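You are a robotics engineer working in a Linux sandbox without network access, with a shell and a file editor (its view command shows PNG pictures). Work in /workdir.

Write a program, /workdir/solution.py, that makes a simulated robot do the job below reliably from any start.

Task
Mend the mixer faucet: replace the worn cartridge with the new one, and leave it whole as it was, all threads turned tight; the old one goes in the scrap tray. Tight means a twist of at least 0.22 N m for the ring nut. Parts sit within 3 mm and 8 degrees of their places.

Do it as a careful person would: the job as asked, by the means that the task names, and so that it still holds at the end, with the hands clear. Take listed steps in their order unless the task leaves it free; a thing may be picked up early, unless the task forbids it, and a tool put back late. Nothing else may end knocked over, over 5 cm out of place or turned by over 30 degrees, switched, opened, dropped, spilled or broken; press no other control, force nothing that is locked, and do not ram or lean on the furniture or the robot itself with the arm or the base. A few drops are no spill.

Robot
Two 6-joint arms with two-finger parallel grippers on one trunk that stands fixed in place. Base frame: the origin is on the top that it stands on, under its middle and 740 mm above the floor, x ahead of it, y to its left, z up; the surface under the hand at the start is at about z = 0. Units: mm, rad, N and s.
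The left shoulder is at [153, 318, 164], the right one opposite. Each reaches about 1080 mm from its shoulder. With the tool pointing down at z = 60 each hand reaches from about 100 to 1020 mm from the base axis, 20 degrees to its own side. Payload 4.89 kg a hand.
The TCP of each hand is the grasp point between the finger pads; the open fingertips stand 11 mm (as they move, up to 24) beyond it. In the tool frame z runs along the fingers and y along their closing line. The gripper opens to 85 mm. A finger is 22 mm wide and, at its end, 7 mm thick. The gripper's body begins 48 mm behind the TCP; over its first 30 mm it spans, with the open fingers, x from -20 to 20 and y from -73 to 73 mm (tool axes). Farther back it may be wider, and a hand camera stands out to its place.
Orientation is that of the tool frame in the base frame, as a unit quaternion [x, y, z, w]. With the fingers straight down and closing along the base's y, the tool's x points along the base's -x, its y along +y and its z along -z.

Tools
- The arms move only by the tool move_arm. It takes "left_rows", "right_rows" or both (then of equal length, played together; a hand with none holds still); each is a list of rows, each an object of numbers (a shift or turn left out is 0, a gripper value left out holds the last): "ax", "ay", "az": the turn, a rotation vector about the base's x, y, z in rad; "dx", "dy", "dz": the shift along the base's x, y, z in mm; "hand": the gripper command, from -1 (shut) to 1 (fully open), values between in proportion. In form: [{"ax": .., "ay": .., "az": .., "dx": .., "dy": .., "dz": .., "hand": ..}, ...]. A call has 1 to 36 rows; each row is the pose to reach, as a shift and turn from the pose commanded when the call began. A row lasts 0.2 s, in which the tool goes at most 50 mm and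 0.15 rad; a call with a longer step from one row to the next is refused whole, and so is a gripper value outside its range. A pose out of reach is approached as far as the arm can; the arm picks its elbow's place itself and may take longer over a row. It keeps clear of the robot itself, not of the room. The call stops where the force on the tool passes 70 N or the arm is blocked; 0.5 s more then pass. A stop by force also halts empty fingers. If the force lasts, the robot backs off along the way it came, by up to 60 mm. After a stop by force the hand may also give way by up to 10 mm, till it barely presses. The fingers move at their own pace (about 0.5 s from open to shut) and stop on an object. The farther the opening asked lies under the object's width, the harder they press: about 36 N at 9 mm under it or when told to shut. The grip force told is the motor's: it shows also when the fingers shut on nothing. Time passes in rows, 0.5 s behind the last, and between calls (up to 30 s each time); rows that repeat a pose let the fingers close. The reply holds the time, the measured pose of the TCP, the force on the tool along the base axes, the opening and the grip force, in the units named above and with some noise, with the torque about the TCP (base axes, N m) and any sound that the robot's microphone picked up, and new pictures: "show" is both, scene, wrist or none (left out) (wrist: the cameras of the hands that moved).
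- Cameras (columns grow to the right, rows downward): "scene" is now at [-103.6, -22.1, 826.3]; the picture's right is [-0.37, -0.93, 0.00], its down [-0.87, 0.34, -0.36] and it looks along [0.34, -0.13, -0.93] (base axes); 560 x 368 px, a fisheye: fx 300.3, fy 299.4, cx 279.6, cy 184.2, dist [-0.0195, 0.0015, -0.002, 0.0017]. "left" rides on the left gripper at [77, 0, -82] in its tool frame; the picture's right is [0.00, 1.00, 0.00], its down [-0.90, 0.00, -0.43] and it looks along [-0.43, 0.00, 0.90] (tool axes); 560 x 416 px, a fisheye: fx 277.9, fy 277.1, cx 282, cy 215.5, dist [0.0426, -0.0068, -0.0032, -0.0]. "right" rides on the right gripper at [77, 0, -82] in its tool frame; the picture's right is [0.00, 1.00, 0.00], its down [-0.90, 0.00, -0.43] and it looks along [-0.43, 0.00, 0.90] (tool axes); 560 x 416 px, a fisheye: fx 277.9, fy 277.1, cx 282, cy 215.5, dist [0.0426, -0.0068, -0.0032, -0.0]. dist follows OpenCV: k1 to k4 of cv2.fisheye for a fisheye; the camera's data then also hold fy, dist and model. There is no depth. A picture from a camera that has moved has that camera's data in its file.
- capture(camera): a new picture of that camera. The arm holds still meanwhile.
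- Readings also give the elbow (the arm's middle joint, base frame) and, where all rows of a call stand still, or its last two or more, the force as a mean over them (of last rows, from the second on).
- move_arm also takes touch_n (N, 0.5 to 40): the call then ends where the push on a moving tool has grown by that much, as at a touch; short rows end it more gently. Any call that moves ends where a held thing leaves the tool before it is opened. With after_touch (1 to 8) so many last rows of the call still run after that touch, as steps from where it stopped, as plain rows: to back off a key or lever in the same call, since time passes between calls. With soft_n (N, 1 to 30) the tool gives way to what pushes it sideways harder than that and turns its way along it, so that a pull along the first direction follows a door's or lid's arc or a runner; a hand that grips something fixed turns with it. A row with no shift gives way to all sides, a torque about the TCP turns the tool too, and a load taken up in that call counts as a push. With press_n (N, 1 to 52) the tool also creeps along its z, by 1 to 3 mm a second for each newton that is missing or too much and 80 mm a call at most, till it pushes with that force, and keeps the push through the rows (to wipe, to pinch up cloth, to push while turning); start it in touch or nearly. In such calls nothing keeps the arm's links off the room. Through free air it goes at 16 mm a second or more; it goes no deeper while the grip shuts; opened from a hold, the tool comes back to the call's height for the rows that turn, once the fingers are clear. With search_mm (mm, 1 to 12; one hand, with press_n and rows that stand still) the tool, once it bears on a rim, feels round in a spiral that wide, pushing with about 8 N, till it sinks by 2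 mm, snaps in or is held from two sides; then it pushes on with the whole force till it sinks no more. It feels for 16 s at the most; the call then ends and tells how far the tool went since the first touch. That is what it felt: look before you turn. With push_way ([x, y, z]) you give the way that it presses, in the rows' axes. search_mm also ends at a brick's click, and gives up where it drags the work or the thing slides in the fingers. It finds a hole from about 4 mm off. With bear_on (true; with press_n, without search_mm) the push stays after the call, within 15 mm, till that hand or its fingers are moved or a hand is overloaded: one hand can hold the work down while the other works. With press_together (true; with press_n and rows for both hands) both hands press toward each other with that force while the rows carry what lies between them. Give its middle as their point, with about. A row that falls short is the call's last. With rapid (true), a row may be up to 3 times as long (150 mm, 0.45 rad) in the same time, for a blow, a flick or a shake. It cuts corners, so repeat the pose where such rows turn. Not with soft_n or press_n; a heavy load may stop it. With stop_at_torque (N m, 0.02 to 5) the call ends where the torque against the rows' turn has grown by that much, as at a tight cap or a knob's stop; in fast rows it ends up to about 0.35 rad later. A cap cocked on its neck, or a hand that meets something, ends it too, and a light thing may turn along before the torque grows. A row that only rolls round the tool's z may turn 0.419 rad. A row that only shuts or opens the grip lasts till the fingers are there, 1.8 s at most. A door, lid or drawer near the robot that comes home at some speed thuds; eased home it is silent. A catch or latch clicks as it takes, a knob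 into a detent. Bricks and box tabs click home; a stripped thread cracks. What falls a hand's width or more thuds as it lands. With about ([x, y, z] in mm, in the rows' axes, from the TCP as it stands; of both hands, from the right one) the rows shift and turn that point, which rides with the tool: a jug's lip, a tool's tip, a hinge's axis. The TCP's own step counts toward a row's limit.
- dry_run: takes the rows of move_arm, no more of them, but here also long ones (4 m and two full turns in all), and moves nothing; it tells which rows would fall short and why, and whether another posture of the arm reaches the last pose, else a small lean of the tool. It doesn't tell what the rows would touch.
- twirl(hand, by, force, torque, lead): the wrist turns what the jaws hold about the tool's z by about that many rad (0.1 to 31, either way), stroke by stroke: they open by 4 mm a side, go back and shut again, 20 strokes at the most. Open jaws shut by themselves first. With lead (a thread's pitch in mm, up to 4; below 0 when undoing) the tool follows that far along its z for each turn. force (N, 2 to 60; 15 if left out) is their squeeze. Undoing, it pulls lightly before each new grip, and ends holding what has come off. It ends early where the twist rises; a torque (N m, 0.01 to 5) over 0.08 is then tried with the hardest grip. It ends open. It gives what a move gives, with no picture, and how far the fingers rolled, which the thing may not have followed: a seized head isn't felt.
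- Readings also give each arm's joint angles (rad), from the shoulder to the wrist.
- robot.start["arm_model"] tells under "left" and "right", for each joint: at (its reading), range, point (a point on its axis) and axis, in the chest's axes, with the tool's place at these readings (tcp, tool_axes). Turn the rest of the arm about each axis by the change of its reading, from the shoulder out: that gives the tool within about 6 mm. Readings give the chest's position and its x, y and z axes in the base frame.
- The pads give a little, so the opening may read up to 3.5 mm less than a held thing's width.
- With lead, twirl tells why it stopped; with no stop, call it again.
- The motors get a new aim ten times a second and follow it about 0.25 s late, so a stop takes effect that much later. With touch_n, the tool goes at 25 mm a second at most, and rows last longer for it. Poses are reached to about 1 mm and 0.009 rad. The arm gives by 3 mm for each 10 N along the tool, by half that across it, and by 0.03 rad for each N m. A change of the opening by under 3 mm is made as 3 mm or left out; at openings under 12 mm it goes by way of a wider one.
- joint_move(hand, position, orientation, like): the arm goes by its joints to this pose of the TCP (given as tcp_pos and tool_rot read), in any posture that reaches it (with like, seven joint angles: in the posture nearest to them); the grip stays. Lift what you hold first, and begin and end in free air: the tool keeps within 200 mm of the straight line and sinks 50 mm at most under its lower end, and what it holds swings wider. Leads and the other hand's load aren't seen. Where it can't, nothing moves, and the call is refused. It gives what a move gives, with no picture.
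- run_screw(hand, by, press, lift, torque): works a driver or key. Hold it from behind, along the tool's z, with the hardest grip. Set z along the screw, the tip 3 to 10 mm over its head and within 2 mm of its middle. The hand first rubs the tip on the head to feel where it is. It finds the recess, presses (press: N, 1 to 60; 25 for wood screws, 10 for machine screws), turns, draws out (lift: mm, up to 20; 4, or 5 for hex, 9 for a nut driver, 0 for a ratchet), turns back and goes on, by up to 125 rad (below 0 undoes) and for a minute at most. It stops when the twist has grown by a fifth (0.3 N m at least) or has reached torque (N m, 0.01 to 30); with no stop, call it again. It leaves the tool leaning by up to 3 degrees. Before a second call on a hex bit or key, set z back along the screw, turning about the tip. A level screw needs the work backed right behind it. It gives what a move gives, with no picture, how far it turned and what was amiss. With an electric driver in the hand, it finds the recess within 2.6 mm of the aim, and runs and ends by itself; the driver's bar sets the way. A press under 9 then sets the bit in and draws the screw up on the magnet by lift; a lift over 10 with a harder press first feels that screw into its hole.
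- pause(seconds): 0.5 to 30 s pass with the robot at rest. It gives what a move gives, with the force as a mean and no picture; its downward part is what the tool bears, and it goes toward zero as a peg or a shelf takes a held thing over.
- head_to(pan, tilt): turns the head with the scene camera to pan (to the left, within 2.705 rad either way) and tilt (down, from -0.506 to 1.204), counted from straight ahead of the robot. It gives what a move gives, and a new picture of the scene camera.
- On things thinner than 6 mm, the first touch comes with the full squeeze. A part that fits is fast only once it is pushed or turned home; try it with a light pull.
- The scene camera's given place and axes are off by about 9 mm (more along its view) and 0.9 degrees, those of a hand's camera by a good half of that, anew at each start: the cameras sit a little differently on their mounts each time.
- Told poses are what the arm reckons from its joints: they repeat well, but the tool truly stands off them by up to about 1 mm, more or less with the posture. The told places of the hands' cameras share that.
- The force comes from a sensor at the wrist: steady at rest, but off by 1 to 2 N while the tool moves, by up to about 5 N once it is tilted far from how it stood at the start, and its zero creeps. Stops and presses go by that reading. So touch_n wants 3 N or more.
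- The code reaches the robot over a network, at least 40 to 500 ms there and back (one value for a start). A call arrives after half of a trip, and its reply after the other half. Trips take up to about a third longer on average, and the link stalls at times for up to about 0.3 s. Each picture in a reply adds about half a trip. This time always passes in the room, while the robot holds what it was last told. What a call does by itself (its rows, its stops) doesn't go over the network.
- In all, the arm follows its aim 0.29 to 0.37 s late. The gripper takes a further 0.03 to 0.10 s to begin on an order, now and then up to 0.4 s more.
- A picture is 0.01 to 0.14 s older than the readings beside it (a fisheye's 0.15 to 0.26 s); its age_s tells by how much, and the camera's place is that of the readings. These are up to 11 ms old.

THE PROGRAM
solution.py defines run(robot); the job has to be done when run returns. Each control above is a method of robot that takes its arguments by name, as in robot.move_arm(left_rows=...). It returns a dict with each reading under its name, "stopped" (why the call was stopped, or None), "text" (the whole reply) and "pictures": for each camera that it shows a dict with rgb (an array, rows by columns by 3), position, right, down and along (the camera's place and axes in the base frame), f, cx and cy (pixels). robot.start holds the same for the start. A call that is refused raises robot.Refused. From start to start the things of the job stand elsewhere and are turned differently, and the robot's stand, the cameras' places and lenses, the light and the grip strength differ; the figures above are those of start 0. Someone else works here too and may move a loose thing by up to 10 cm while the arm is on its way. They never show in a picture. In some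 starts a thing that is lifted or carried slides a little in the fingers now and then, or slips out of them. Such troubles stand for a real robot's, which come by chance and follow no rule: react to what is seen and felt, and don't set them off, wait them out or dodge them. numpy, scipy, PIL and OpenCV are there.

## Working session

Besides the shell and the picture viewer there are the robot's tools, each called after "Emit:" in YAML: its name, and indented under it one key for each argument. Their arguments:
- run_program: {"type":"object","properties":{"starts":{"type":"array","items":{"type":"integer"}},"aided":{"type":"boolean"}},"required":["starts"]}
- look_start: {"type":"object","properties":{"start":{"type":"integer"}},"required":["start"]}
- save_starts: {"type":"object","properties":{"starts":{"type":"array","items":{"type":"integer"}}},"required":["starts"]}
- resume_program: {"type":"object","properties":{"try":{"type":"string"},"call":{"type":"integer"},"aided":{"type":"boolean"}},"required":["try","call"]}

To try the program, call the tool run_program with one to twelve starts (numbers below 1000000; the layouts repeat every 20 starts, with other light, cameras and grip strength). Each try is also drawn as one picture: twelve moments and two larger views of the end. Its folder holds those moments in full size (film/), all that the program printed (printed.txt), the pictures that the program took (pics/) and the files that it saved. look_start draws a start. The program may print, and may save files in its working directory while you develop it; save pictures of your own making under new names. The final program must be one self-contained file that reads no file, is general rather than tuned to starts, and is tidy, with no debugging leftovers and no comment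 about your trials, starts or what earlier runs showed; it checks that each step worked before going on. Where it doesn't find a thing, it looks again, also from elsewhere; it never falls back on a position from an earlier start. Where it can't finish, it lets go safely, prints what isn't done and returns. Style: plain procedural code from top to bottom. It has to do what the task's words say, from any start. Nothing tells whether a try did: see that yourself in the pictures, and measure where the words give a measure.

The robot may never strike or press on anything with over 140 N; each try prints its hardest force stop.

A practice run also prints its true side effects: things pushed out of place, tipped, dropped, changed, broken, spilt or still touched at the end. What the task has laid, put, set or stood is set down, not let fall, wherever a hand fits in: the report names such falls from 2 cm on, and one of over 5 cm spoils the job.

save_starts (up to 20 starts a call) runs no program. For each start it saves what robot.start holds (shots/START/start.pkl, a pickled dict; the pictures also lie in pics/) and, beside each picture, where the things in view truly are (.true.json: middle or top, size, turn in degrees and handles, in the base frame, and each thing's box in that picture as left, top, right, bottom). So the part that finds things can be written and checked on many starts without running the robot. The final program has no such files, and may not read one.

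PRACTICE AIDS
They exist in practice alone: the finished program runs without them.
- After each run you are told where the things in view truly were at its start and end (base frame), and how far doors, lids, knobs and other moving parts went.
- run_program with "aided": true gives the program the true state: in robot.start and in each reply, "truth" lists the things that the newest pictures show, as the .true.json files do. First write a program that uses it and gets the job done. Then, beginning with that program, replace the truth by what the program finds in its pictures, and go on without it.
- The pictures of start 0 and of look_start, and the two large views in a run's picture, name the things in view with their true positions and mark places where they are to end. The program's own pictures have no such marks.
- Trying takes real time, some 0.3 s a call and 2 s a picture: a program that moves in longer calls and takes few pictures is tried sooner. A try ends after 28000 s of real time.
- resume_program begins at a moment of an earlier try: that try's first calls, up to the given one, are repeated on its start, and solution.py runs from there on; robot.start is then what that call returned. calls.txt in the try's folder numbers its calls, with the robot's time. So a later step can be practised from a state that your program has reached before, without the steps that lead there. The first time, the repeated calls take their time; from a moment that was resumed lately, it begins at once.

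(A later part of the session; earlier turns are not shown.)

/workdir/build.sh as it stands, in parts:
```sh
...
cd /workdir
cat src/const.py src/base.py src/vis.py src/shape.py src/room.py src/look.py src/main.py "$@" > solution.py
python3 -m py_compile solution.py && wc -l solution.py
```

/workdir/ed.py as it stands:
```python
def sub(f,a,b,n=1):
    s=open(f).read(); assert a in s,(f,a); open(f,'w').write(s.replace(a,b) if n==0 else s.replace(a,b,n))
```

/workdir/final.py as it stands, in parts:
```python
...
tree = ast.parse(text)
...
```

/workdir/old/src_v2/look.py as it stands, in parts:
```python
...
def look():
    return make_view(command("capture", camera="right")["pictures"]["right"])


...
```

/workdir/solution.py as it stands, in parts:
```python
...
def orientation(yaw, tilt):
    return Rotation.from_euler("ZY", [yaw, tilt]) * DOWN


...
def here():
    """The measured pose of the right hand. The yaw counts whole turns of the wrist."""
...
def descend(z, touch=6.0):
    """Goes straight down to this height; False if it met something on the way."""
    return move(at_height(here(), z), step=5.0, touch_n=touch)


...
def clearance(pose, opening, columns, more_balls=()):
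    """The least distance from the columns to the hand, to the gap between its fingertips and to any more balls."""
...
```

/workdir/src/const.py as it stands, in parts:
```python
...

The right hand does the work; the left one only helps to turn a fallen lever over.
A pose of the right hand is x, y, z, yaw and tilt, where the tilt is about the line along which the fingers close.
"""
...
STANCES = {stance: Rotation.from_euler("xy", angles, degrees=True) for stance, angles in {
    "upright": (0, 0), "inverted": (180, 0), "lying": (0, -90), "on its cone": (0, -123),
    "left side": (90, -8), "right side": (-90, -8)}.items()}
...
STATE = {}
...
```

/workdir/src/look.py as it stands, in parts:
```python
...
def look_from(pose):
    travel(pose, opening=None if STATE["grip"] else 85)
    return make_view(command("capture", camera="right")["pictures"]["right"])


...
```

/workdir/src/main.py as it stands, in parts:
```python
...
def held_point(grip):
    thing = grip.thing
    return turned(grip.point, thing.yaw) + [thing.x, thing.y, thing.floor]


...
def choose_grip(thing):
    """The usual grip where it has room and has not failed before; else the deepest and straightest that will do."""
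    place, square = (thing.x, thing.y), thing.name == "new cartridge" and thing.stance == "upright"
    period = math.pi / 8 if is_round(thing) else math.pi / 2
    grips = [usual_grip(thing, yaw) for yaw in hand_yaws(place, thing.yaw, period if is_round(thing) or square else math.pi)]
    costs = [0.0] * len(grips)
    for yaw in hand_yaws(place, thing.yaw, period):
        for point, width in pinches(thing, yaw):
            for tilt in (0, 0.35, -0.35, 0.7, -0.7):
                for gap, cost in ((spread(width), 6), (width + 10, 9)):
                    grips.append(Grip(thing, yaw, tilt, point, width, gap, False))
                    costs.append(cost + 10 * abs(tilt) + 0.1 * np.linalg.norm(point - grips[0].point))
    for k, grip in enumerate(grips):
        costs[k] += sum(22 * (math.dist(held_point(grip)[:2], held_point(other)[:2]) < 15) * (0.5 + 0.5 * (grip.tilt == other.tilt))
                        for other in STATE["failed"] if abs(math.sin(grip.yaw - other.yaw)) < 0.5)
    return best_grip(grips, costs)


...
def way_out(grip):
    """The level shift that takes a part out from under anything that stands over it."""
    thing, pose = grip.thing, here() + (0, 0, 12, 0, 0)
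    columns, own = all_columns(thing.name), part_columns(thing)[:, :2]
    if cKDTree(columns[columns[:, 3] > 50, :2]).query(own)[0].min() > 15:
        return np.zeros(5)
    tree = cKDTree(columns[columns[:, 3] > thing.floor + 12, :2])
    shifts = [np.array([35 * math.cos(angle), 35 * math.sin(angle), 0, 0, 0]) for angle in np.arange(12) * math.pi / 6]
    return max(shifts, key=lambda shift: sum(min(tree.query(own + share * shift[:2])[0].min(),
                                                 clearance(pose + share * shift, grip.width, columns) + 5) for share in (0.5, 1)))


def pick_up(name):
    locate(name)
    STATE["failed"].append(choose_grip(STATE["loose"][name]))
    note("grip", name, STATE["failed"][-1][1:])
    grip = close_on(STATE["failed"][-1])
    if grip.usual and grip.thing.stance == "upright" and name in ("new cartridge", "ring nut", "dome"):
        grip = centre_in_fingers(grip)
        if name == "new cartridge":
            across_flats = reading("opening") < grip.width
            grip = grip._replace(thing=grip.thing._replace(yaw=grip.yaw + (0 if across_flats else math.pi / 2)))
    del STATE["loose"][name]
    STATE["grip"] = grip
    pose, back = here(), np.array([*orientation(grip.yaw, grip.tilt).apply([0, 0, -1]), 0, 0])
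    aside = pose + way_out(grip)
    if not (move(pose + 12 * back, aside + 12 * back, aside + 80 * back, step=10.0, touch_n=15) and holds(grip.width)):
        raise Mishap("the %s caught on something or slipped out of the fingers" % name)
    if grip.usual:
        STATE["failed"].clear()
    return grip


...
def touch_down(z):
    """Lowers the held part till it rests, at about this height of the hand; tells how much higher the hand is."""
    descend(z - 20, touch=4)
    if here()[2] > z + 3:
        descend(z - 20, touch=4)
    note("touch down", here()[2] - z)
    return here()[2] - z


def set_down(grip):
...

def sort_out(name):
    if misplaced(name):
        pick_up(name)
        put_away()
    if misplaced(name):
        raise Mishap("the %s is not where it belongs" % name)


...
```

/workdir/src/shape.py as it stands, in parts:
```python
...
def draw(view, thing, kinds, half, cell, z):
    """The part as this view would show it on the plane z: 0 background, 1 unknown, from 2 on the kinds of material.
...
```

```bash
cd /workdir && python3 - <<'E'
from ed import sub
sub('src/main.py','''    """Lowers the held part till it rests, at about this height of the hand; tells how much higher the hand is."""
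    descend(z - 20, touch=4)
    if here()[2] > z + 3:
        descend(z - 20, touch=4)
''','''    """Lowers the held part till it rests, at about this height of the hand; tells how much higher the hand is.

    One that touches early may hang askew, so it is pressed flat.
    """
    descend(z - 20, touch=4)
    if here()[2] > z + 3:
        descend(z - 20, touch=12)
''')
E
python3 final.py; grep -n 'note\|open(\|pickle\|truth\|debug\|TODO\|start [0-9]\|layout\|trial' solution.py; grep -n '#' solution.py | cut -c1-170; awk 'length>125' solution.py
```

```text
unused top: []
1432 lines; longest 132
state keys: ['blocked', 'failed', 'faucet', 'first views', 'grip', 'loose', 'mount', 'reply', 'rested at', 'robot', 'table colour', 'taken', 'tall', 'tray', 'untouched', 'walls']
665:        trial = thing._replace(yaw=thing.yaw + turn)
666:        labels = draw(view, trial, kinds, half, cell, z)
678:            best = (float(score[i, j]), trial._replace(x=thing.x + i * cell - reach, y=thing.y + j * cell - reach))
17:# The robot.
34:# The hand's bulk as balls in the tool frame (x, y, z, radius); a finger's y and z count from its pad and its tip.
39:# Where the hands go. The table stands against a wall in front, and a hand's width from one on the right.
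55:# The faucet in its own frame: the origin is on the table under its axis, the spout points along -x.
56:# The spout's box is its range in x, y and z; the dots are the red and the blue one on the lever's head.
69:# A part's shape is an outline (radius, height) that is turned about its axis, and boxes (x from, x to, half width,
70:# z from, z to); each band and box has a material. The stances are the ways in which it can rest on the table.
89:# How a part goes on the faucet: its foot's height when seated and when it first meets the faucet, the height over its
90:# foot at which it is held and its width there, the opening with which the fingertips bear on its top, the height
91:# over the seat above which it is caught on an edge, and the forces that guide it in and that push it home.
101:# A part at rest: x and y of its middle, the height of what it rests on, its yaw and its stance.
103:# The hand on a thing: the hand's yaw and tilt, the point that it holds (from the floor under the thing's middle), the
104:# width there, the opening on the way in, and whether this is the usual grip, which the later steps count on.
107:# How well a part's outline must match the picture for it to be worth a closer look, taken as found, and beyond doubt.
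117:# ---------------------------------------------------------------- the hands' motions
377:# ---------------------------------------------------------------- pictures
580:# ---------------------------------------------------------------- the parts' shapes
704:# ---------------------------------------------------------------- room on the table
803:# ---------------------------------------------------------------- looking
919:# ---------------------------------------------------------------- loose parts
1207:# ---------------------------------------------------------------- parts on the faucet
1312:# ---------------------------------------------------------------- the steps of the job
FINGER_BALLS = [(-7.5, 3.5, -3.5, 3.5), (0, 3.5, -3.5, 3.5), (7.5, 3.5, -3.5, 3.5), (-6.5, 4.5, -15, 4.5), (6.5, 4.5, -15, 4.5),
    close = [look_from((faucet[0], faucet[1] + aside, 240, yaw, 0)) for yaw, aside in ((math.pi, 0), (math.pi / 2, 50), (0, 0))]
        costs[k] += sum(22 * (math.dist(held_point(grip)[:2], held_point(other)[:2]) < 15) * (0.5 + 0.5 * (grip.tilt == other.tilt))
                                                 clearance(pose + share * shift, grip.width, columns) + 5) for share in (0.5, 1)))
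    fallen, camera_down, upright = level * STANCES[grip.thing.stance] * jaws, orientation(heading, -math.pi / 2), level * jaws
```

```bash
cd /workdir && python3 - <<'E'
from ed import sub
sub('src/const.py','''The right hand does the work; the left one only helps to turn a fallen lever over.
''','''The lever, the dome, the ring nut and the worn cartridge come off in this order; the new cartridge goes in and the other
parts go back on. Loose parts are found with the hand camera before each grip, and a step that goes wrong is done again.

The right hand does the work; the left one only helps to turn a fallen lever over.
''')
sub('src/const.py','''FINGER_BALLS = [(-7.5, 3.5, -3.5, 3.5), (0, 3.5, -3.5, 3.5), (7.5, 3.5, -3.5, 3.5), (-6.5, 4.5, -15, 4.5), (6.5, 4.5, -15, 4.5),
                (-5, 6, -28, 6), (5, 6, -28, 6), (0, 10, -42, 11), (0, 17, -58, 15)]''',
'''FINGER_BALLS = [(-7.5, 3.5, -3.5, 3.5), (0, 3.5, -3.5, 3.5), (7.5, 3.5, -3.5, 3.5), (-6.5, 4.5, -15, 4.5),
                (6.5, 4.5, -15, 4.5), (-5, 6, -28, 6), (5, 6, -28, 6), (0, 10, -42, 11), (0, 17, -58, 15)]''')
sub('src/look.py','''    close = [look_from((faucet[0], faucet[1] + aside, 240, yaw, 0)) for yaw, aside in ((math.pi, 0), (math.pi / 2, 50), (0, 0))]''',
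'''    close = [look_from((faucet[0], faucet[1] + aside, 240, yaw, 0))
             for yaw, aside in ((math.pi, 0), (math.pi / 2, 50), (0, 0))]''')
sub('src/main.py','''    for k, grip in enumerate(grips):
        costs[k] += sum(22 * (math.dist(held_point(grip)[:2], held_point(other)[:2]) < 15) * (0.5 + 0.5 * (grip.tilt == other.tilt))
                        for other in STATE["failed"] if abs(math.sin(grip.yaw - other.yaw)) < 0.5)
''','''    for other in STATE["failed"]:
        for k, grip in enumerate(grips):
            if abs(math.sin(grip.yaw - other.yaw)) < 0.5 and math.dist(held_point(grip)[:2], held_point(other)[:2]) < 15:
                costs[k] += 22 if grip.tilt == other.tilt else 11
''')
sub('src/main.py','''    """The level shift that takes a part out from under anything that stands over it."""
    thing, pose''','''    """The level shift that takes a part out from under anything that stands over it."""
    def room(shift):
        return min(tree.query(own + shift[:2])[0].min(), clearance(pose + shift, grip.width, columns) + 5)

    thing, pose''')
sub('src/main.py','''    return max(shifts, key=lambda shift: sum(min(tree.query(own + share * shift[:2])[0].min(),
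                                                 clearance(pose + share * shift, grip.width, columns) + 5) for share in (0.5, 1)))
''','''    return max(shifts, key=lambda shift: room(shift / 2) + room(shift))
''')
sub('src/main.py','''    fallen, camera_down, upright = level * STANCES[grip.thing.stance] * jaws, orientation(heading, -math.pi / 2), level * jaws
''','''    fallen, upright = level * STANCES[grip.thing.stance] * jaws, level * jaws
    camera_down = orientation(heading, -math.pi / 2)
''')
sub('src/shape.py','trial = thing._replace','posed = thing._replace')
sub('src/shape.py','draw(view, trial,','draw(view, posed,')
sub('src/shape.py','trial._replace(x=','posed._replace(x=')
sub('src/main.py','''def pick_up(name):
''','''def pick_up(name):
    """Finds a loose part, grips it and lifts it. A grip counts as failed till the usual one has held."""
''')
sub('src/main.py','''def sort_out(name):
''','''def sort_out(name):
    """Moves a loose part into the tray or out of it, if need be."""
''')
E
python3 final.py && cp solution.py old/solution_final.py && md5sum solution.py && sed -n '/^def choose_grip/,/^def centre_in/p;/^def way_out/,/^def pick_up/p' solution.py
```

```text
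unused top: []
1442 lines; longest 125
state keys: ['blocked', 'failed', 'faucet', 'first views', 'grip', 'loose', 'mount', 'reply', 'rested at', 'robot', 'table colour', 'taken', 'tall', 'tray', 'untouched', 'walls']
d9392bd30da92e34bdb3ae45de33f5cd  solution.py
def choose_grip(thing):
    """The usual grip where it has room and has not failed before; else the deepest and straightest that will do."""
    place, square = (thing.x, thing.y), thing.name == "new cartridge" and thing.stance == "upright"
    period = math.pi / 8 if is_round(thing) else math.pi / 2
    grips = [usual_grip(thing, yaw) for yaw in hand_yaws(place, thing.yaw, period if is_round(thing) or square else math.pi)]
    costs = [0.0] * len(grips)
    for yaw in hand_yaws(place, thing.yaw, period):
        for point, width in pinches(thing, yaw):
            for tilt in (0, 0.35, -0.35, 0.7, -0.7):
                for gap, cost in ((spread(width), 6), (width + 10, 9)):
                    grips.append(Grip(thing, yaw, tilt, point, width, gap, False))
                    costs.append(cost + 10 * abs(tilt) + 0.1 * np.linalg.norm(point - grips[0].point))
    for other in STATE["failed"]:
        for k, grip in enumerate(grips):
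            if abs(math.sin(grip.yaw - other.yaw)) < 0.5 and math.dist(held_point(grip)[:2], held_point(other)[:2]) < 15:
                costs[k] += 22 if grip.tilt == other.tilt else 11
    return best_grip(grips, costs)


def centre_in_fingers(grip):
def way_out(grip):
    """The level shift that takes a part out from under anything that stands over it."""
    def room(shift):
        return min(tree.query(own + shift[:2])[0].min(), clearance(pose + shift, grip.width, columns) + 5)

    thing, pose = grip.thing, here() + (0, 0, 12, 0, 0)
    columns, own = all_columns(thing.name), part_columns(thing)[:, :2]
    if cKDTree(columns[columns[:, 3] > 50, :2]).query(own)[0].min() > 15:
        return np.zeros(5)
    tree = cKDTree(columns[columns[:, 3] > thing.floor + 12, :2])
    shifts = [np.array([35 * math.cos(angle), 35 * math.sin(angle), 0, 0, 0]) for angle in np.arange(12) * math.pi / 6]
    return max(shifts, key=lambda shift: room(shift / 2) + room(shift))


def pick_up(name):
```

Emit:
run_program:
  starts: [500,501,502,503,504,505,506,507,508,509,517,518]

```text
start 500: the program ran to its end; ended at 627 s after 357 calls; force stops 0; side effects: none; picture: runs/030_start500/film.png
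truly, at the start (base frame, mm): new cartridge middle [98.0, 8.0, 36.0], turned -36.0 degrees; faucet lever middle [232.0, 180.0, 156.0], turned -90.0 degrees; faucet dome middle [270.0, 180.0, 124.0], turned -90.0 degrees; scrap top [300.0, -20.0, 4.0], turned -90.0 degrees; leaflet middle [556.0, 459.0, 133.0], turned -99.0 degrees; scrap tray middle [300.0, -20.0, 11.0], turned -90.0 degrees
truly, at the end (base frame, mm): new cartridge middle [270.0, 180.0, 126.0], turned -90.0 degrees; faucet lever middle [232.0, 180.0, 157.0], turned -90.0 degrees; faucet dome middle [270.0, 180.0, 124.0], turned -90.0 degrees; worn cartridge middle [300.0, -19.0, 40.0], turned -112.0 degrees; scrap top [300.0, -20.0, 4.0], turned -90.0 degrees; scrap tray middle [300.0, -20.0, 11.0], turned -90.0 degrees
The faucet is mended.

start 501: the program ran to its end; ended at 527 s after 316 calls; force stops 0; side effects: none; picture: runs/030_start501/film.png
truly, at the start (base frame, mm): new cartridge middle [95.0, -2.0, 36.0], turned -102.0 degrees; faucet lever middle [332.0, 130.0, 156.0], turned -90.0 degrees; faucet dome middle [370.0, 130.0, 124.0], turned -90.0 degrees; scrap top [400.0, -70.0, 4.0], turned -90.0 degrees; scrap tray middle [400.0, -70.0, 11.0], turned -90.0 degrees; leaflet middle [662.0, 187.0, 133.0], turned -97.0 degrees
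truly, at the end (base frame, mm): new cartridge middle [370.0, 130.0, 126.0], turned -90.0 degrees; faucet lever middle [332.0, 130.0, 157.0], turned -90.0 degrees; faucet dome middle [370.0, 130.0, 124.0], turned -90.0 degrees; worn cartridge middle [400.0, -68.0, 40.0], turned -135.0 degrees; scrap top [400.0, -70.0, 4.0], turned -90.0 degrees; scrap tray middle [400.0, -70.0, 11.0], turned -90.0 degrees; leaflet middle [662.0, 187.0, 133.0], turned -97.0 degrees
The faucet is mended.

start 502: the program ran to its end; ended at 614 s after 336 calls; force stops 0; side effects: none; picture: runs/030_start502/film.png
truly, at the start (base frame, mm): new cartridge middle [84.0, -15.0, 36.0], turned 176.0 degrees; faucet lever middle [232.0, 80.0, 156.0], turned -90.0 degrees; faucet dome middle [270.0, 80.0, 124.0], turned -90.0 degrees; scrap top [300.0, -120.0, 4.0], turned -90.0 degrees; leaflet middle [487.0, 216.0, 133.0], turned -70.0 degrees; scrap tray middle [300.0, -120.0, 11.0], turned -90.0 degrees
truly, at the end (base frame, mm): new cartridge middle [270.0, 80.0, 126.0], turned 90.0 degrees; faucet lever middle [232.0, 80.0, 156.0], turned -90.0 degrees; faucet dome middle [270.0, 80.0, 124.0], turned -90.0 degrees; worn cartridge middle [301.0, -119.0, 40.0], turned -112.0 degrees; scrap top [300.0, -120.0, 4.0], turned -90.0 degrees; scrap tray middle [300.0, -120.0, 11.0], turned -90.0 degrees
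The faucet is mended.

start 503: the program ran to its end; ended at 507 s after 314 calls; force stops 0; side effects: none; picture: runs/030_start503/film.png
truly, at the start (base frame, mm): new cartridge middle [108.0, -103.0, 36.0], turned 100.0 degrees; faucet lever middle [332.0, 80.0, 156.0], turned -90.0 degrees; faucet dome middle [370.0, 80.0, 124.0], turned -90.0 degrees; scrap top [226.0, 47.0, 4.0], turned -97.0 degrees; leaflet middle [656.0, 310.0, 133.0], turned -86.0 degrees
truly, at the end (base frame, mm): new cartridge middle [370.0, 80.0, 126.0], turned 90.0 degrees; faucet lever middle [332.0, 80.0, 157.0], turned -90.0 degrees; faucet dome middle [370.0, 80.0, 124.0], turned -91.0 degrees; worn cartridge middle [225.0, 50.0, 40.0], turned 157.0 degrees; scrap top [226.0, 47.0, 4.0], turned -97.0 degrees; scrap tray middle [226.0, 47.0, 11.0], turned -97.0 degrees
The faucet is mended.

start 504: the program ran to its end; ended at 606 s after 344 calls; force stops 0; side effects: none; picture: runs/030_start504/film.png
truly, at the start (base frame, mm): new cartridge middle [194.0, 24.0, 36.0], turned -19.0 degrees; faucet lever middle [332.0, 130.0, 156.0], turned -90.0 degrees; faucet dome middle [370.0, 130.0, 124.0], turned -90.0 degrees; scrap top [400.0, -70.0, 4.0], turned -90.0 degrees; scrap tray middle [400.0, -70.0, 11.0], turned -90.0 degrees; leaflet middle [677.0, 332.0, 133.0], turned -93.0 degrees
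truly, at the end (base frame, mm): new cartridge middle [370.0, 130.0, 126.0], turned -90.0 degrees; faucet lever middle [332.0, 130.0, 157.0], turned -90.0 degrees; faucet dome middle [370.0, 130.0, 124.0], turned -87.0 degrees; worn cartridge middle [399.0, -68.0, 40.0], turned -135.0 degrees; scrap top [400.0, -70.0, 4.0], turned -90.0 degrees; scrap tray middle [400.0, -70.0, 11.0], turned -90.0 degrees
Trying again: the hand was stopped on its way, or lost what it held
The faucet is mended.

start 505: the program ran to its end; ended at 513 s after 308 calls; force stops 0; side effects: none; picture: runs/030_start505/film.png
truly, at the start (base frame, mm): new cartridge middle [300.0, -124.0, 36.0], turned 176.0 degrees; faucet lever middle [332.0, 30.0, 156.0], turned -90.0 degrees; faucet dome middle [370.0, 30.0, 124.0], turned -90.0 degrees; scrap top [400.0, -170.0, 4.0], turned -90.0 degrees; leaflet middle [604.0, 165.0, 133.0], turned -79.0 degrees; scrap tray middle [400.0, -170.0, 11.0], turned -90.0 degrees
truly, at the end (base frame, mm): new cartridge middle [370.0, 30.0, 126.0], turned 90.0 degrees; faucet lever middle [332.0, 30.0, 156.0], turned -90.0 degrees; faucet dome middle [370.0, 30.0, 124.0], turned -90.0 degrees; worn cartridge middle [400.0, -171.0, 40.0], turned -135.0 degrees; scrap top [400.0, -170.0, 4.0], turned -90.0 degrees; scrap tray middle [400.0, -170.0, 11.0], turned -90.0 degrees
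The faucet is mended.

start 506: the program ran to its end; ended at 574 s after 319 calls; force stops 0; side effects: none; picture: runs/030_start506/film.png
truly, at the start (base frame, mm): new cartridge middle [130.0, -90.0, 36.0], turned 171.0 degrees; faucet lever middle [332.0, 80.0, 156.0], turned -90.0 degrees; faucet dome middle [370.0, 80.0, 124.0], turned -90.0 degrees; scrap top [370.0, -124.0, 4.0], turned -102.0 degrees; leaflet middle [581.0, 314.0, 133.0], turned -95.0 degrees; scrap tray middle [370.0, -124.0, 11.0], turned -102.0 degrees
truly, at the end (base frame, mm): new cartridge middle [370.0, 80.0, 126.0], turned 90.0 degrees; faucet lever middle [332.0, 80.0, 156.0], turned -90.0 degrees; faucet dome middle [370.0, 80.0, 124.0], turned -90.0 degrees; worn cartridge middle [370.0, -125.0, 40.0], turned -135.0 degrees; scrap top [370.0, -124.0, 4.0], turned -102.0 degrees; scrap tray middle [370.0, -124.0, 11.0], turned -102.0 degrees
The faucet is mended.

start 507: the program ran to its end; ended at 587 s after 348 calls; force stops 0; side effects: none; picture: runs/030_start507/film.png
truly, at the start (base frame, mm): new cartridge middle [87.0, -36.0, 36.0], turned -24.0 degrees; faucet lever middle [232.0, 80.0, 156.0], turned -90.0 degrees; faucet dome middle [270.0, 80.0, 124.0], turned -90.0 degrees; scrap top [278.0, -90.0, 4.0], turned 45.0 degrees; leaflet middle [537.0, 353.0, 133.0], turned -97.0 degrees; scrap tray middle [278.0, -90.0, 11.0], turned 45.0 degrees
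truly, at the end (base frame, mm): faucet lever middle [232.0, 80.0, 156.0], turned -90.0 degrees; faucet dome middle [270.0, 80.0, 124.0], turned -91.0 degrees; worn cartridge middle [279.0, -92.0, 40.0], turned -112.0 degrees; scrap top [278.0, -90.0, 4.0], turned 45.0 degrees; scrap tray middle [278.0, -90.0, 11.0], turned 45.0 degrees
Trying again: the fingers missed the dome
The faucet is mended.

start 508: the program ran to its end; ended at 581 s after 313 calls; force stops 0; side effects: none; picture: runs/030_start508/film.png
truly, at the start (base frame, mm): new cartridge middle [120.0, -95.0, 36.0], turned -176.0 degrees; faucet lever middle [232.0, 130.0, 156.0], turned -90.0 degrees; faucet dome middle [270.0, 130.0, 124.0], turned -90.0 degrees; scrap top [300.0, -70.0, 4.0], turned -90.0 degrees; leaflet middle [549.0, 424.0, 133.0], turned -99.0 degrees; scrap tray middle [300.0, -70.0, 11.0], turned -90.0 degrees
truly, at the end (base frame, mm): new cartridge middle [270.0, 130.0, 126.0], turned -90.0 degrees; faucet lever middle [232.0, 130.0, 157.0], turned -90.0 degrees; faucet dome middle [270.0, 130.0, 124.0], turned -90.0 degrees; worn cartridge middle [300.0, -70.0, 40.0], turned -113.0 degrees; scrap top [300.0, -70.0, 4.0], turned -90.0 degrees; scrap tray middle [300.0, -70.0, 11.0], turned -90.0 degrees
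The faucet is mended.

start 509: the program ran to its end; ended at 690 s after 346 calls; force stops 0; side effects: none; picture: runs/030_start509/film.png
truly, at the start (base frame, mm): new cartridge middle [261.0, -1.0, 36.0], turned 153.0 degrees; faucet lever middle [332.0, 80.0, 156.0], turned -90.0 degrees; faucet dome middle [370.0, 80.0, 124.0], turned -90.0 degrees; scrap top [331.0, -161.0, 4.0], turned 64.0 degrees; leaflet middle [602.0, 162.0, 133.0], turned -89.0 degrees; scrap tray middle [331.0, -161.0, 11.0], turned 64.0 degrees
truly, at the end (base frame, mm): new cartridge middle [370.0, 80.0, 126.0], turned 89.0 degrees; faucet lever middle [332.0, 80.0, 157.0], turned -91.0 degrees; faucet dome middle [370.0, 80.0, 124.0], turned -90.0 degrees; worn cartridge middle [331.0, -161.0, 40.0], turned -135.0 degrees; scrap top [331.0, -161.0, 4.0], turned 64.0 degrees; scrap tray middle [331.0, -161.0, 11.0], turned 64.0 degrees
Trying again: the lever does not go on
The faucet is mended.

start 517: the program ran to its end; ended at 592 s after 355 calls; force stops 0; side effects: none; picture: runs/030_start517/film.png
truly, at the start (base frame, mm): new cartridge middle [54.0, 127.0, 36.0], turned -110.0 degrees; faucet lever middle [182.0, 180.0, 156.0], turned -90.0 degrees; faucet dome middle [220.0, 180.0, 124.0], turned -90.0 degrees; scrap top [177.0, -11.0, 4.0], turned -85.0 degrees; leaflet middle [461.0, 480.0, 133.0], turned -99.0 degrees
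truly, at the end (base frame, mm): faucet lever middle [182.0, 180.0, 157.0], turned -91.0 degrees; faucet dome middle [220.0, 180.0, 124.0], turned -90.0 degrees; worn cartridge middle [178.0, -10.0, 40.0], turned -112.0 degrees; scrap top [177.0, -11.0, 4.0], turned -85.0 degrees; scrap tray middle [177.0, -11.0, 11.0], turned -85.0 degrees
The faucet is mended.

start 518: the program ran to its end; ended at 554 s after 350 calls; force stops 0; side effects: none; picture: runs/030_start518/film.png
truly, at the start (base frame, mm): new cartridge middle [154.0, -267.0, 36.0], turned -119.0 degrees; faucet lever middle [282.0, -20.0, 156.0], turned -90.0 degrees; faucet dome middle [320.0, -20.0, 124.0], turned -90.0 degrees; scrap top [350.0, -220.0, 4.0], turned -90.0 degrees; leaflet middle [571.0, 81.0, 133.0], turned -75.0 degrees; scrap tray middle [350.0, -220.0, 11.0], turned -90.0 degrees
truly, at the end (base frame, mm): new cartridge middle [320.0, -20.0, 126.0], turned -90.0 degrees; faucet lever middle [283.0, -20.0, 157.0], turned -90.0 degrees; faucet dome middle [320.0, -20.0, 124.0], turned -92.0 degrees; worn cartridge middle [351.0, -221.0, 40.0], turned -135.0 degrees; scrap top [350.0, -220.0, 4.0], turned -90.0 degrees; scrap tray middle [350.0, -220.0, 11.0], turned -90.0 degrees
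The faucet is mended.
```

```bash
cd /workdir; md5sum solution.py
```

```text
d9392bd30da92e34bdb3ae45de33f5cd  solution.py
```

Emit:
run_program:
  starts: [610,611,612,613,614,615,616,619,600,602,607,617]

```text
start 610: the program ran to its end; ended at 626 s after 328 calls; force stops 0; side effects: none; picture: runs/031_start610/film.png
truly, at the start (base frame, mm): new cartridge middle [254.0, -77.0, 36.0], turned 133.0 degrees; faucet lever middle [282.0, 180.0, 156.0], turned -90.0 degrees; faucet dome middle [320.0, 180.0, 124.0], turned -90.0 degrees; scrap top [228.0, 28.0, 4.0], turned -179.0 degrees; leaflet middle [543.0, 437.0, 133.0], turned -71.0 degrees
truly, at the end (base frame, mm): new cartridge middle [320.0, 180.0, 126.0], turned 90.0 degrees; faucet lever middle [282.0, 180.0, 156.0], turned -90.0 degrees; faucet dome middle [320.0, 180.0, 124.0], turned -92.0 degrees; worn cartridge middle [227.0, 29.0, 40.0], turned -119.0 degrees; scrap top [228.0, 28.0, 4.0], turned -179.0 degrees; scrap tray middle [228.0, 28.0, 11.0], turned -179.0 degrees
Trying again: the fingers missed the dome
The faucet is mended.

start 611: the program ran to its end; ended at 515 s after 309 calls; force stops 0; side effects: none; picture: runs/031_start611/film.png
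truly, at the start (base frame, mm): new cartridge middle [212.0, -105.0, 36.0], turned -63.0 degrees; faucet lever middle [332.0, 30.0, 156.0], turned -90.0 degrees; faucet dome middle [370.0, 30.0, 124.0], turned -90.0 degrees; scrap top [400.0, -170.0, 4.0], turned -90.0 degrees; leaflet middle [638.0, 85.0, 133.0], turned -96.0 degrees; scrap tray middle [400.0, -170.0, 11.0], turned -90.0 degrees
truly, at the end (base frame, mm): new cartridge middle [370.0, 30.0, 126.0], turned -90.0 degrees; faucet lever middle [332.0, 30.0, 157.0], turned -90.0 degrees; faucet dome middle [370.0, 30.0, 124.0], turned -90.0 degrees; worn cartridge middle [400.0, -171.0, 40.0], turned -90.0 degrees; scrap top [400.0, -170.0, 4.0], turned -90.0 degrees; scrap tray middle [400.0, -170.0, 11.0], turned -90.0 degrees; leaflet middle [638.0, 85.0, 133.0], turned -96.0 degrees
The faucet is mended.

start 612: the program ran to its end; ended at 531 s after 313 calls; force stops 0; side effects: none; picture: runs/031_start612/film.png
truly, at the start (base frame, mm): new cartridge middle [100.0, 45.0, 36.0], turned 20.0 degrees; faucet lever middle [332.0, 130.0, 156.0], turned -90.0 degrees; faucet dome middle [370.0, 130.0, 124.0], turned -90.0 degrees; scrap top [400.0, -70.0, 4.0], turned -90.0 degrees; leaflet middle [610.0, 324.0, 133.0], turned -95.0 degrees; scrap tray middle [400.0, -70.0, 11.0], turned -90.0 degrees
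truly, at the end (base frame, mm): new cartridge middle [370.0, 130.0, 126.0], turned -91.0 degrees; faucet lever middle [332.0, 130.0, 156.0], turned -91.0 degrees; faucet dome middle [370.0, 130.0, 124.0], turned -89.0 degrees; worn cartridge middle [400.0, -70.0, 40.0], turned -135.0 degrees; scrap top [400.0, -70.0, 4.0], turned -90.0 degrees; scrap tray middle [400.0, -70.0, 11.0], turned -90.0 degrees
The faucet is mended.

start 613: the program ran to its end; ended at 572 s after 323 calls; force stops 0; side effects: none; picture: runs/031_start613/film.png
truly, at the start (base frame, mm): new cartridge middle [101.0, 96.0, 36.0], turned -119.0 degrees; faucet lever middle [182.0, 30.0, 156.0], turned -90.0 degrees; faucet dome middle [220.0, 30.0, 124.0], turned -90.0 degrees; scrap top [250.0, -170.0, 4.0], turned -90.0 degrees; leaflet middle [422.0, 207.0, 133.0], turned -94.0 degrees
truly, at the end (base frame, mm): new cartridge middle [220.0, 30.0, 126.0], turned -90.0 degrees; faucet lever middle [182.0, 30.0, 157.0], turned -90.0 degrees; faucet dome middle [220.0, 30.0, 124.0], turned -90.0 degrees; worn cartridge middle [253.0, -170.0, 40.0], turned -135.0 degrees; scrap top [250.0, -170.0, 4.0], turned -90.0 degrees; scrap tray middle [250.0, -170.0, 11.0], turned -90.0 degrees
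The faucet is mended.

start 614: the program ran to its end; ended at 564 s after 320 calls; force stops 0; side effects: none; picture: runs/031_start614/film.png
truly, at the start (base frame, mm): new cartridge middle [119.0, 11.0, 36.0], turned -53.0 degrees; faucet lever middle [282.0, 180.0, 156.0], turned -90.0 degrees; faucet dome middle [320.0, 180.0, 124.0], turned -90.0 degrees; scrap top [314.0, -26.0, 4.0], turned 13.0 degrees; leaflet middle [597.0, 272.0, 133.0], turned -102.0 degrees; scrap tray middle [314.0, -26.0, 11.0], turned 13.0 degrees
truly, at the end (base frame, mm): new cartridge middle [320.0, 180.0, 126.0], turned -90.0 degrees; faucet lever middle [282.0, 180.0, 156.0], turned -90.0 degrees; faucet dome middle [320.0, 180.0, 124.0], turned -91.0 degrees; worn cartridge middle [312.0, -26.0, 40.0], turned -113.0 degrees; scrap top [314.0, -26.0, 4.0], turned 13.0 degrees; scrap tray middle [314.0, -26.0, 11.0], turned 13.0 degrees
The faucet is mended.

start 615: the program ran to its end; ended at 492 s after 305 calls; force stops 0; side effects: none; picture: runs/031_start615/film.png
truly, at the start (base frame, mm): new cartridge middle [262.0, -183.0, 36.0], turned -95.0 degrees; faucet lever middle [332.0, 30.0, 156.0], turned -90.0 degrees; faucet dome middle [370.0, 30.0, 124.0], turned -90.0 degrees; scrap top [223.0, -18.0, 4.0], turned -140.0 degrees; leaflet middle [664.0, 213.0, 133.0], turned -82.0 degrees
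truly, at the end (base frame, mm): new cartridge middle [370.0, 30.0, 126.0], turned -90.0 degrees; faucet lever middle [332.0, 30.0, 156.0], turned -90.0 degrees; faucet dome middle [370.0, 30.0, 124.0], turned -90.0 degrees; worn cartridge middle [222.0, -19.0, 40.0], turned -180.0 degrees; scrap top [223.0, -18.0, 4.0], turned -140.0 degrees; scrap tray middle [223.0, -18.0, 11.0], turned -140.0 degrees
The faucet is mended.

start 616: the program ran to its end; ended at 522 s after 308 calls; force stops 0; side effects: none; picture: runs/031_start616/film.png
truly, at the start (base frame, mm): new cartridge middle [131.0, -45.0, 36.0], turned -73.0 degrees; faucet lever middle [332.0, 80.0, 156.0], turned -90.0 degrees; faucet dome middle [370.0, 80.0, 124.0], turned -90.0 degrees; scrap top [400.0, -120.0, 4.0], turned -90.0 degrees; leaflet middle [646.0, 293.0, 133.0], turned -103.0 degrees; scrap tray middle [400.0, -120.0, 11.0], turned -90.0 degrees
truly, at the end (base frame, mm): new cartridge middle [370.0, 80.0, 126.0], turned -90.0 degrees; faucet lever middle [332.0, 80.0, 156.0], turned -90.0 degrees; faucet dome middle [370.0, 80.0, 124.0], turned -91.0 degrees; worn cartridge middle [403.0, -119.0, 40.0], turned -135.0 degrees; scrap top [400.0, -120.0, 4.0], turned -90.0 degrees; scrap tray middle [400.0, -120.0, 11.0], turned -90.0 degrees
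The faucet is mended.

start 619: the program ran to its end; ended at 1559 s after 916 calls; force stops 0; side effects: none; picture: runs/031_start619/film.png
truly, at the start (base frame, mm): new cartridge middle [64.0, -89.0, 36.0], turned -57.0 degrees; faucet lever middle [232.0, 80.0, 156.0], turned -90.0 degrees; faucet dome middle [270.0, 80.0, 124.0], turned -90.0 degrees; scrap top [300.0, -120.0, 4.0], turned -90.0 degrees; leaflet middle [534.0, 353.0, 133.0], turned -82.0 degrees; scrap tray middle [300.0, -120.0, 11.0], turned -90.0 degrees
truly, at the end (base frame, mm): new cartridge middle [270.0, 80.0, 126.0], turned -90.0 degrees; faucet lever middle [474.0, 8.0, 13.0], turned -91.0 degrees; faucet dome middle [270.0, 80.0, 124.0], turned -90.0 degrees; worn cartridge middle [304.0, -119.0, 40.0], turned -90.0 degrees; scrap top [300.0, -120.0, 4.0], turned -90.0 degrees; scrap tray middle [300.0, -120.0, 11.0], turned -90.0 degrees; leaflet middle [534.0, 353.0, 133.0], turned -82.0 degrees
Trying again: the hand was stopped on its way, or lost what it held
Trying again: the fingers missed the lever
Trying again: the lever would not stand
Trying again: the lever caught on something or slipped out of the fingers
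Trying again: the arm does not reach there
Trying again: the arm does not reach there
Trying again: the lever would not stand
Trying again: the lever would not stand
Trying again: the lever would not stand
Trying again: the arm does not reach there
Trying again: the arm does not reach there
Trying again: the arm does not reach there
Stopped, as the lever caught on something or slipped out of the fingers. Not done: fit the lever, check the tray.

start 600: the program ran to its end; ended at 849 s after 534 calls; force stops 0; side effects: none; picture: runs/031_start600/film.png
truly, at the start (base frame, mm): new cartridge middle [98.0, 8.0, 36.0], turned -36.0 degrees; faucet lever middle [232.0, 180.0, 156.0], turned -90.0 degrees; faucet dome middle [270.0, 180.0, 124.0], turned -90.0 degrees; scrap top [300.0, -20.0, 4.0], turned -90.0 degrees; leaflet middle [556.0, 459.0, 133.0], turned -99.0 degrees; scrap tray middle [300.0, -20.0, 11.0], turned -90.0 degrees
truly, at the end (base frame, mm): new cartridge middle [270.0, 180.0, 126.0], turned -90.0 degrees; faucet lever middle [232.0, 180.0, 156.0], turned -91.0 degrees; faucet dome middle [270.0, 180.0, 124.0], turned -90.0 degrees; worn cartridge middle [298.0, -20.0, 40.0], turned -106.0 degrees; scrap top [300.0, -20.0, 4.0], turned -90.0 degrees; scrap tray middle [300.0, -20.0, 11.0], turned -90.0 degrees
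Trying again: the lever caught on something or slipped out of the fingers
Trying again: the lever caught on something or slipped out of the fingers
Trying again: the lever would not stand
The faucet is mended.

start 602: the program ran to its end; ended at 1487 s after 818 calls; force stops 0; side effects: none; picture: runs/031_start602/film.png
truly, at the start (base frame, mm): new cartridge middle [84.0, -15.0, 36.0], turned 176.0 degrees; faucet lever middle [232.0, 80.0, 156.0], turned -90.0 degrees; faucet dome middle [270.0, 80.0, 124.0], turned -90.0 degrees; scrap top [300.0, -120.0, 4.0], turned -90.0 degrees; leaflet middle [487.0, 216.0, 133.0], turned -70.0 degrees; scrap tray middle [300.0, -120.0, 11.0], turned -90.0 degrees
truly, at the end (base frame, mm): new cartridge middle [270.0, 80.0, 126.0], turned 90.0 degrees; faucet lever middle [708.0, -25.0, 13.0], turned 171.0 degrees; ring nut middle [270.0, 80.0, 121.0], turned -69.0 degrees; faucet dome middle [270.0, 80.0, 124.0], turned -96.0 degrees; worn cartridge middle [300.0, -119.0, 40.0], turned -112.0 degrees; scrap top [300.0, -120.0, 4.0], turned -90.0 degrees; leaflet middle [487.0, 216.0, 133.0], turned -70.0 degrees
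Trying again: the hand was stopped on its way, or lost what it held
Trying again: the hand was stopped on its way, or lost what it held
Trying again: the hand was stopped on its way, or lost what it held
Trying again: the lever was not found
Trying again: the lever was not found
Trying again: the lever was not found
Trying again: the lever was not found
Trying again: the lever was not found
Trying again: the lever was not found
Trying again: the lever was not found
Trying again: the lever was not found
Trying again: the lever was not found
Stopped, as the lever was not found. Not done: fit the lever, check the tray.

start 607: the program ran to its end; ended at 948 s after 485 calls; force stops 0; side effects: none; picture: runs/031_start607/film.png
truly, at the start (base frame, mm): new cartridge middle [87.0, -36.0, 36.0], turned -24.0 degrees; faucet lever middle [232.0, 80.0, 156.0], turned -90.0 degrees; faucet dome middle [270.0, 80.0, 124.0], turned -90.0 degrees; scrap top [278.0, -90.0, 4.0], turned 45.0 degrees; leaflet middle [537.0, 353.0, 133.0], turned -97.0 degrees; scrap tray middle [278.0, -90.0, 11.0], turned 45.0 degrees
truly, at the end (base frame, mm): new cartridge middle [270.0, 80.0, 126.0], turned -91.0 degrees; faucet lever middle [232.0, 80.0, 157.0], turned -91.0 degrees; faucet dome middle [270.0, 80.0, 124.0], turned -90.0 degrees; worn cartridge middle [278.0, -92.0, 40.0], turned -112.0 degrees; scrap top [278.0, -90.0, 4.0], turned 45.0 degrees; scrap tray middle [278.0, -90.0, 11.0], turned 45.0 degrees
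Trying again: the new cartridge caught on something or slipped out of the fingers
Trying again: the lever does not go on
Trying again: the lever caught on something or slipped out of the fingers
Trying again: the fingers missed the lever
The faucet is mended.

start 617: the program ran to its end; ended at 574 s after 307 calls; force stops 0; side effects: none; picture: runs/031_start617/film.png
truly, at the start (base frame, mm): new cartridge middle [54.0, 127.0, 36.0], turned -110.0 degrees; faucet lever middle [182.0, 180.0, 156.0], turned -90.0 degrees; faucet dome middle [220.0, 180.0, 124.0], turned -90.0 degrees; scrap top [177.0, -11.0, 4.0], turned -85.0 degrees; leaflet middle [461.0, 480.0, 133.0], turned -99.0 degrees
truly, at the end (base frame, mm): faucet lever middle [182.0, 179.0, 156.0], turned -90.0 degrees; faucet dome middle [220.0, 180.0, 124.0], turned -89.0 degrees; worn cartridge middle [177.0, -10.0, 40.0], turned -112.0 degrees; scrap top [177.0, -11.0, 4.0], turned -85.0 degrees; scrap tray middle [177.0, -11.0, 11.0], turned -85.0 degrees
The faucet is mended.
```

```bash
cd /workdir; for s in 619 602 600 607; do echo $s: $(ls runs/031_start$s/pics | grep 'right.png' | sed 's/_right.png//' | tr '\n' ' '); done; cat mont.py | head -20; sed -n 1,40p shots.py
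```

```text
619: 000 010 014 019 024 029 036 039 043 046 051 056 060 065 085 106 180 184 189 200 211 215 243 306 338 351 369 373 391 395 413 417 436 440 458 463 482 486 504 508 526 530 548 552 569 574 578 582 599 603 609 616 634 638 657 661 680 684 702 706 724 729 748 752 769 773 791 795 812 816 835 840 857 861 880 884 901 905 924 928 946 951 957 963 970
602: 000 010 014 019 024 029 036 039 043 047 052 056 061 067 090 094 099 118 178 189 201 206 226 230 262 327 358 380 384 388 392 411 415 419 423 427 432 436 441 445 451 456 466 470 474 478 482 488 492 498 507 512 516 520 524 528 532 537 542 548 552 562 566 570 575 579 583 588 592 598 602 613 617 621 625 629 633 637 641 647 651 657 661 671 675 679 684 688 692 697 701 707 716 721 725 729 733 737 741 745 751 756 766 770 774 778 782 786 790 797 806 810 814 818 822 827 831 837 847 851 855 859 863 868 872 878
600: 000 010 014 019 024 029 036 039 043 046 051 056 060 066 087 106 167 178 189 194 213 218 252 327 359 375 380 384 388 406 410 414 418 436 440 459 463 481 485 504 508 526 531 549 553 580 584
607: 000 010 014 019 025 030 037 040 044 048 053 058 062 068 088 109 172 183 194 199 218 222 245 249 253 258 290 355 386 412 417 435 439 443 447 465 469 487 491 504 531 536
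import sys
from PIL import Image
def mont(files,out,cols=3,scale=1.0,rot=0,crop=None):
    ims=[Image.open(f).convert('RGB') for f in files]
    if crop: ims=[i.crop(crop) for i in ims]
    if rot: ims=[i.rotate(rot,expand=True) for i in ims]
    ims=[i.resize((int(i.width*scale),int(i.height*scale)),Image.LANCZOS) for i in ims]
    w=max(i.width for i in ims);h=max(i.height for i in ims)
    cols=min(cols,len(ims))
    M=Image.new('RGB',(w*cols,h*((len(ims)+cols-1)//cols)))
    for k,im in enumerate(ims): M.paste(im,((k%cols)*w,(k//cols)*h))
    M.save(out)
if __name__=='__main__':
    import argparse
    a=argparse.ArgumentParser();a.add_argument('files',nargs='+');a.add_argument('-o',default='tmp/m.png');a.add_argument('-c',type=int,default=3);a.add_argument('-s',type=float,default=1);a.add_argument('-r',type=int,default=0);a.add_argument('--crop',default=None)
    a=a.parse_args();mont(a.files,a.o,a.c,a.s,a.r,tuple(map(int,a.crop.split(','))) if a.crop else None)
import pickle,glob,viz,numpy as np
def shots(run):
    d=pickle.load(open(f'runs/{run}/dev.pkl','rb'))
    fs=sorted(glob.glob(f'runs/{run}/pics/*_right.png'))
    fs=fs[-len(d['shots']):]
    for s,f in zip(d['shots'],fs): s['file']=f; s['state']=d['state']
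    return [s for s in d['shots'] if s['file']]
KEY={'lever':'faucet lever','dome':'faucet dome','ring nut':'ring nut','new cartridge':'new cartridge','worn cartridge':'worn cartridge'}
def load_src(g,files=('const','base','vis','shape','room','look')):
    exec(''.join(open(f'/workdir/src/{f}.py').read() for f in files),g)
class Fake:
    class Refused(Exception): pass
    def __init__(self,n): self.start=pickle.load(open(f'/workdir/shots/{n%20}/start.pkl','rb'))
```

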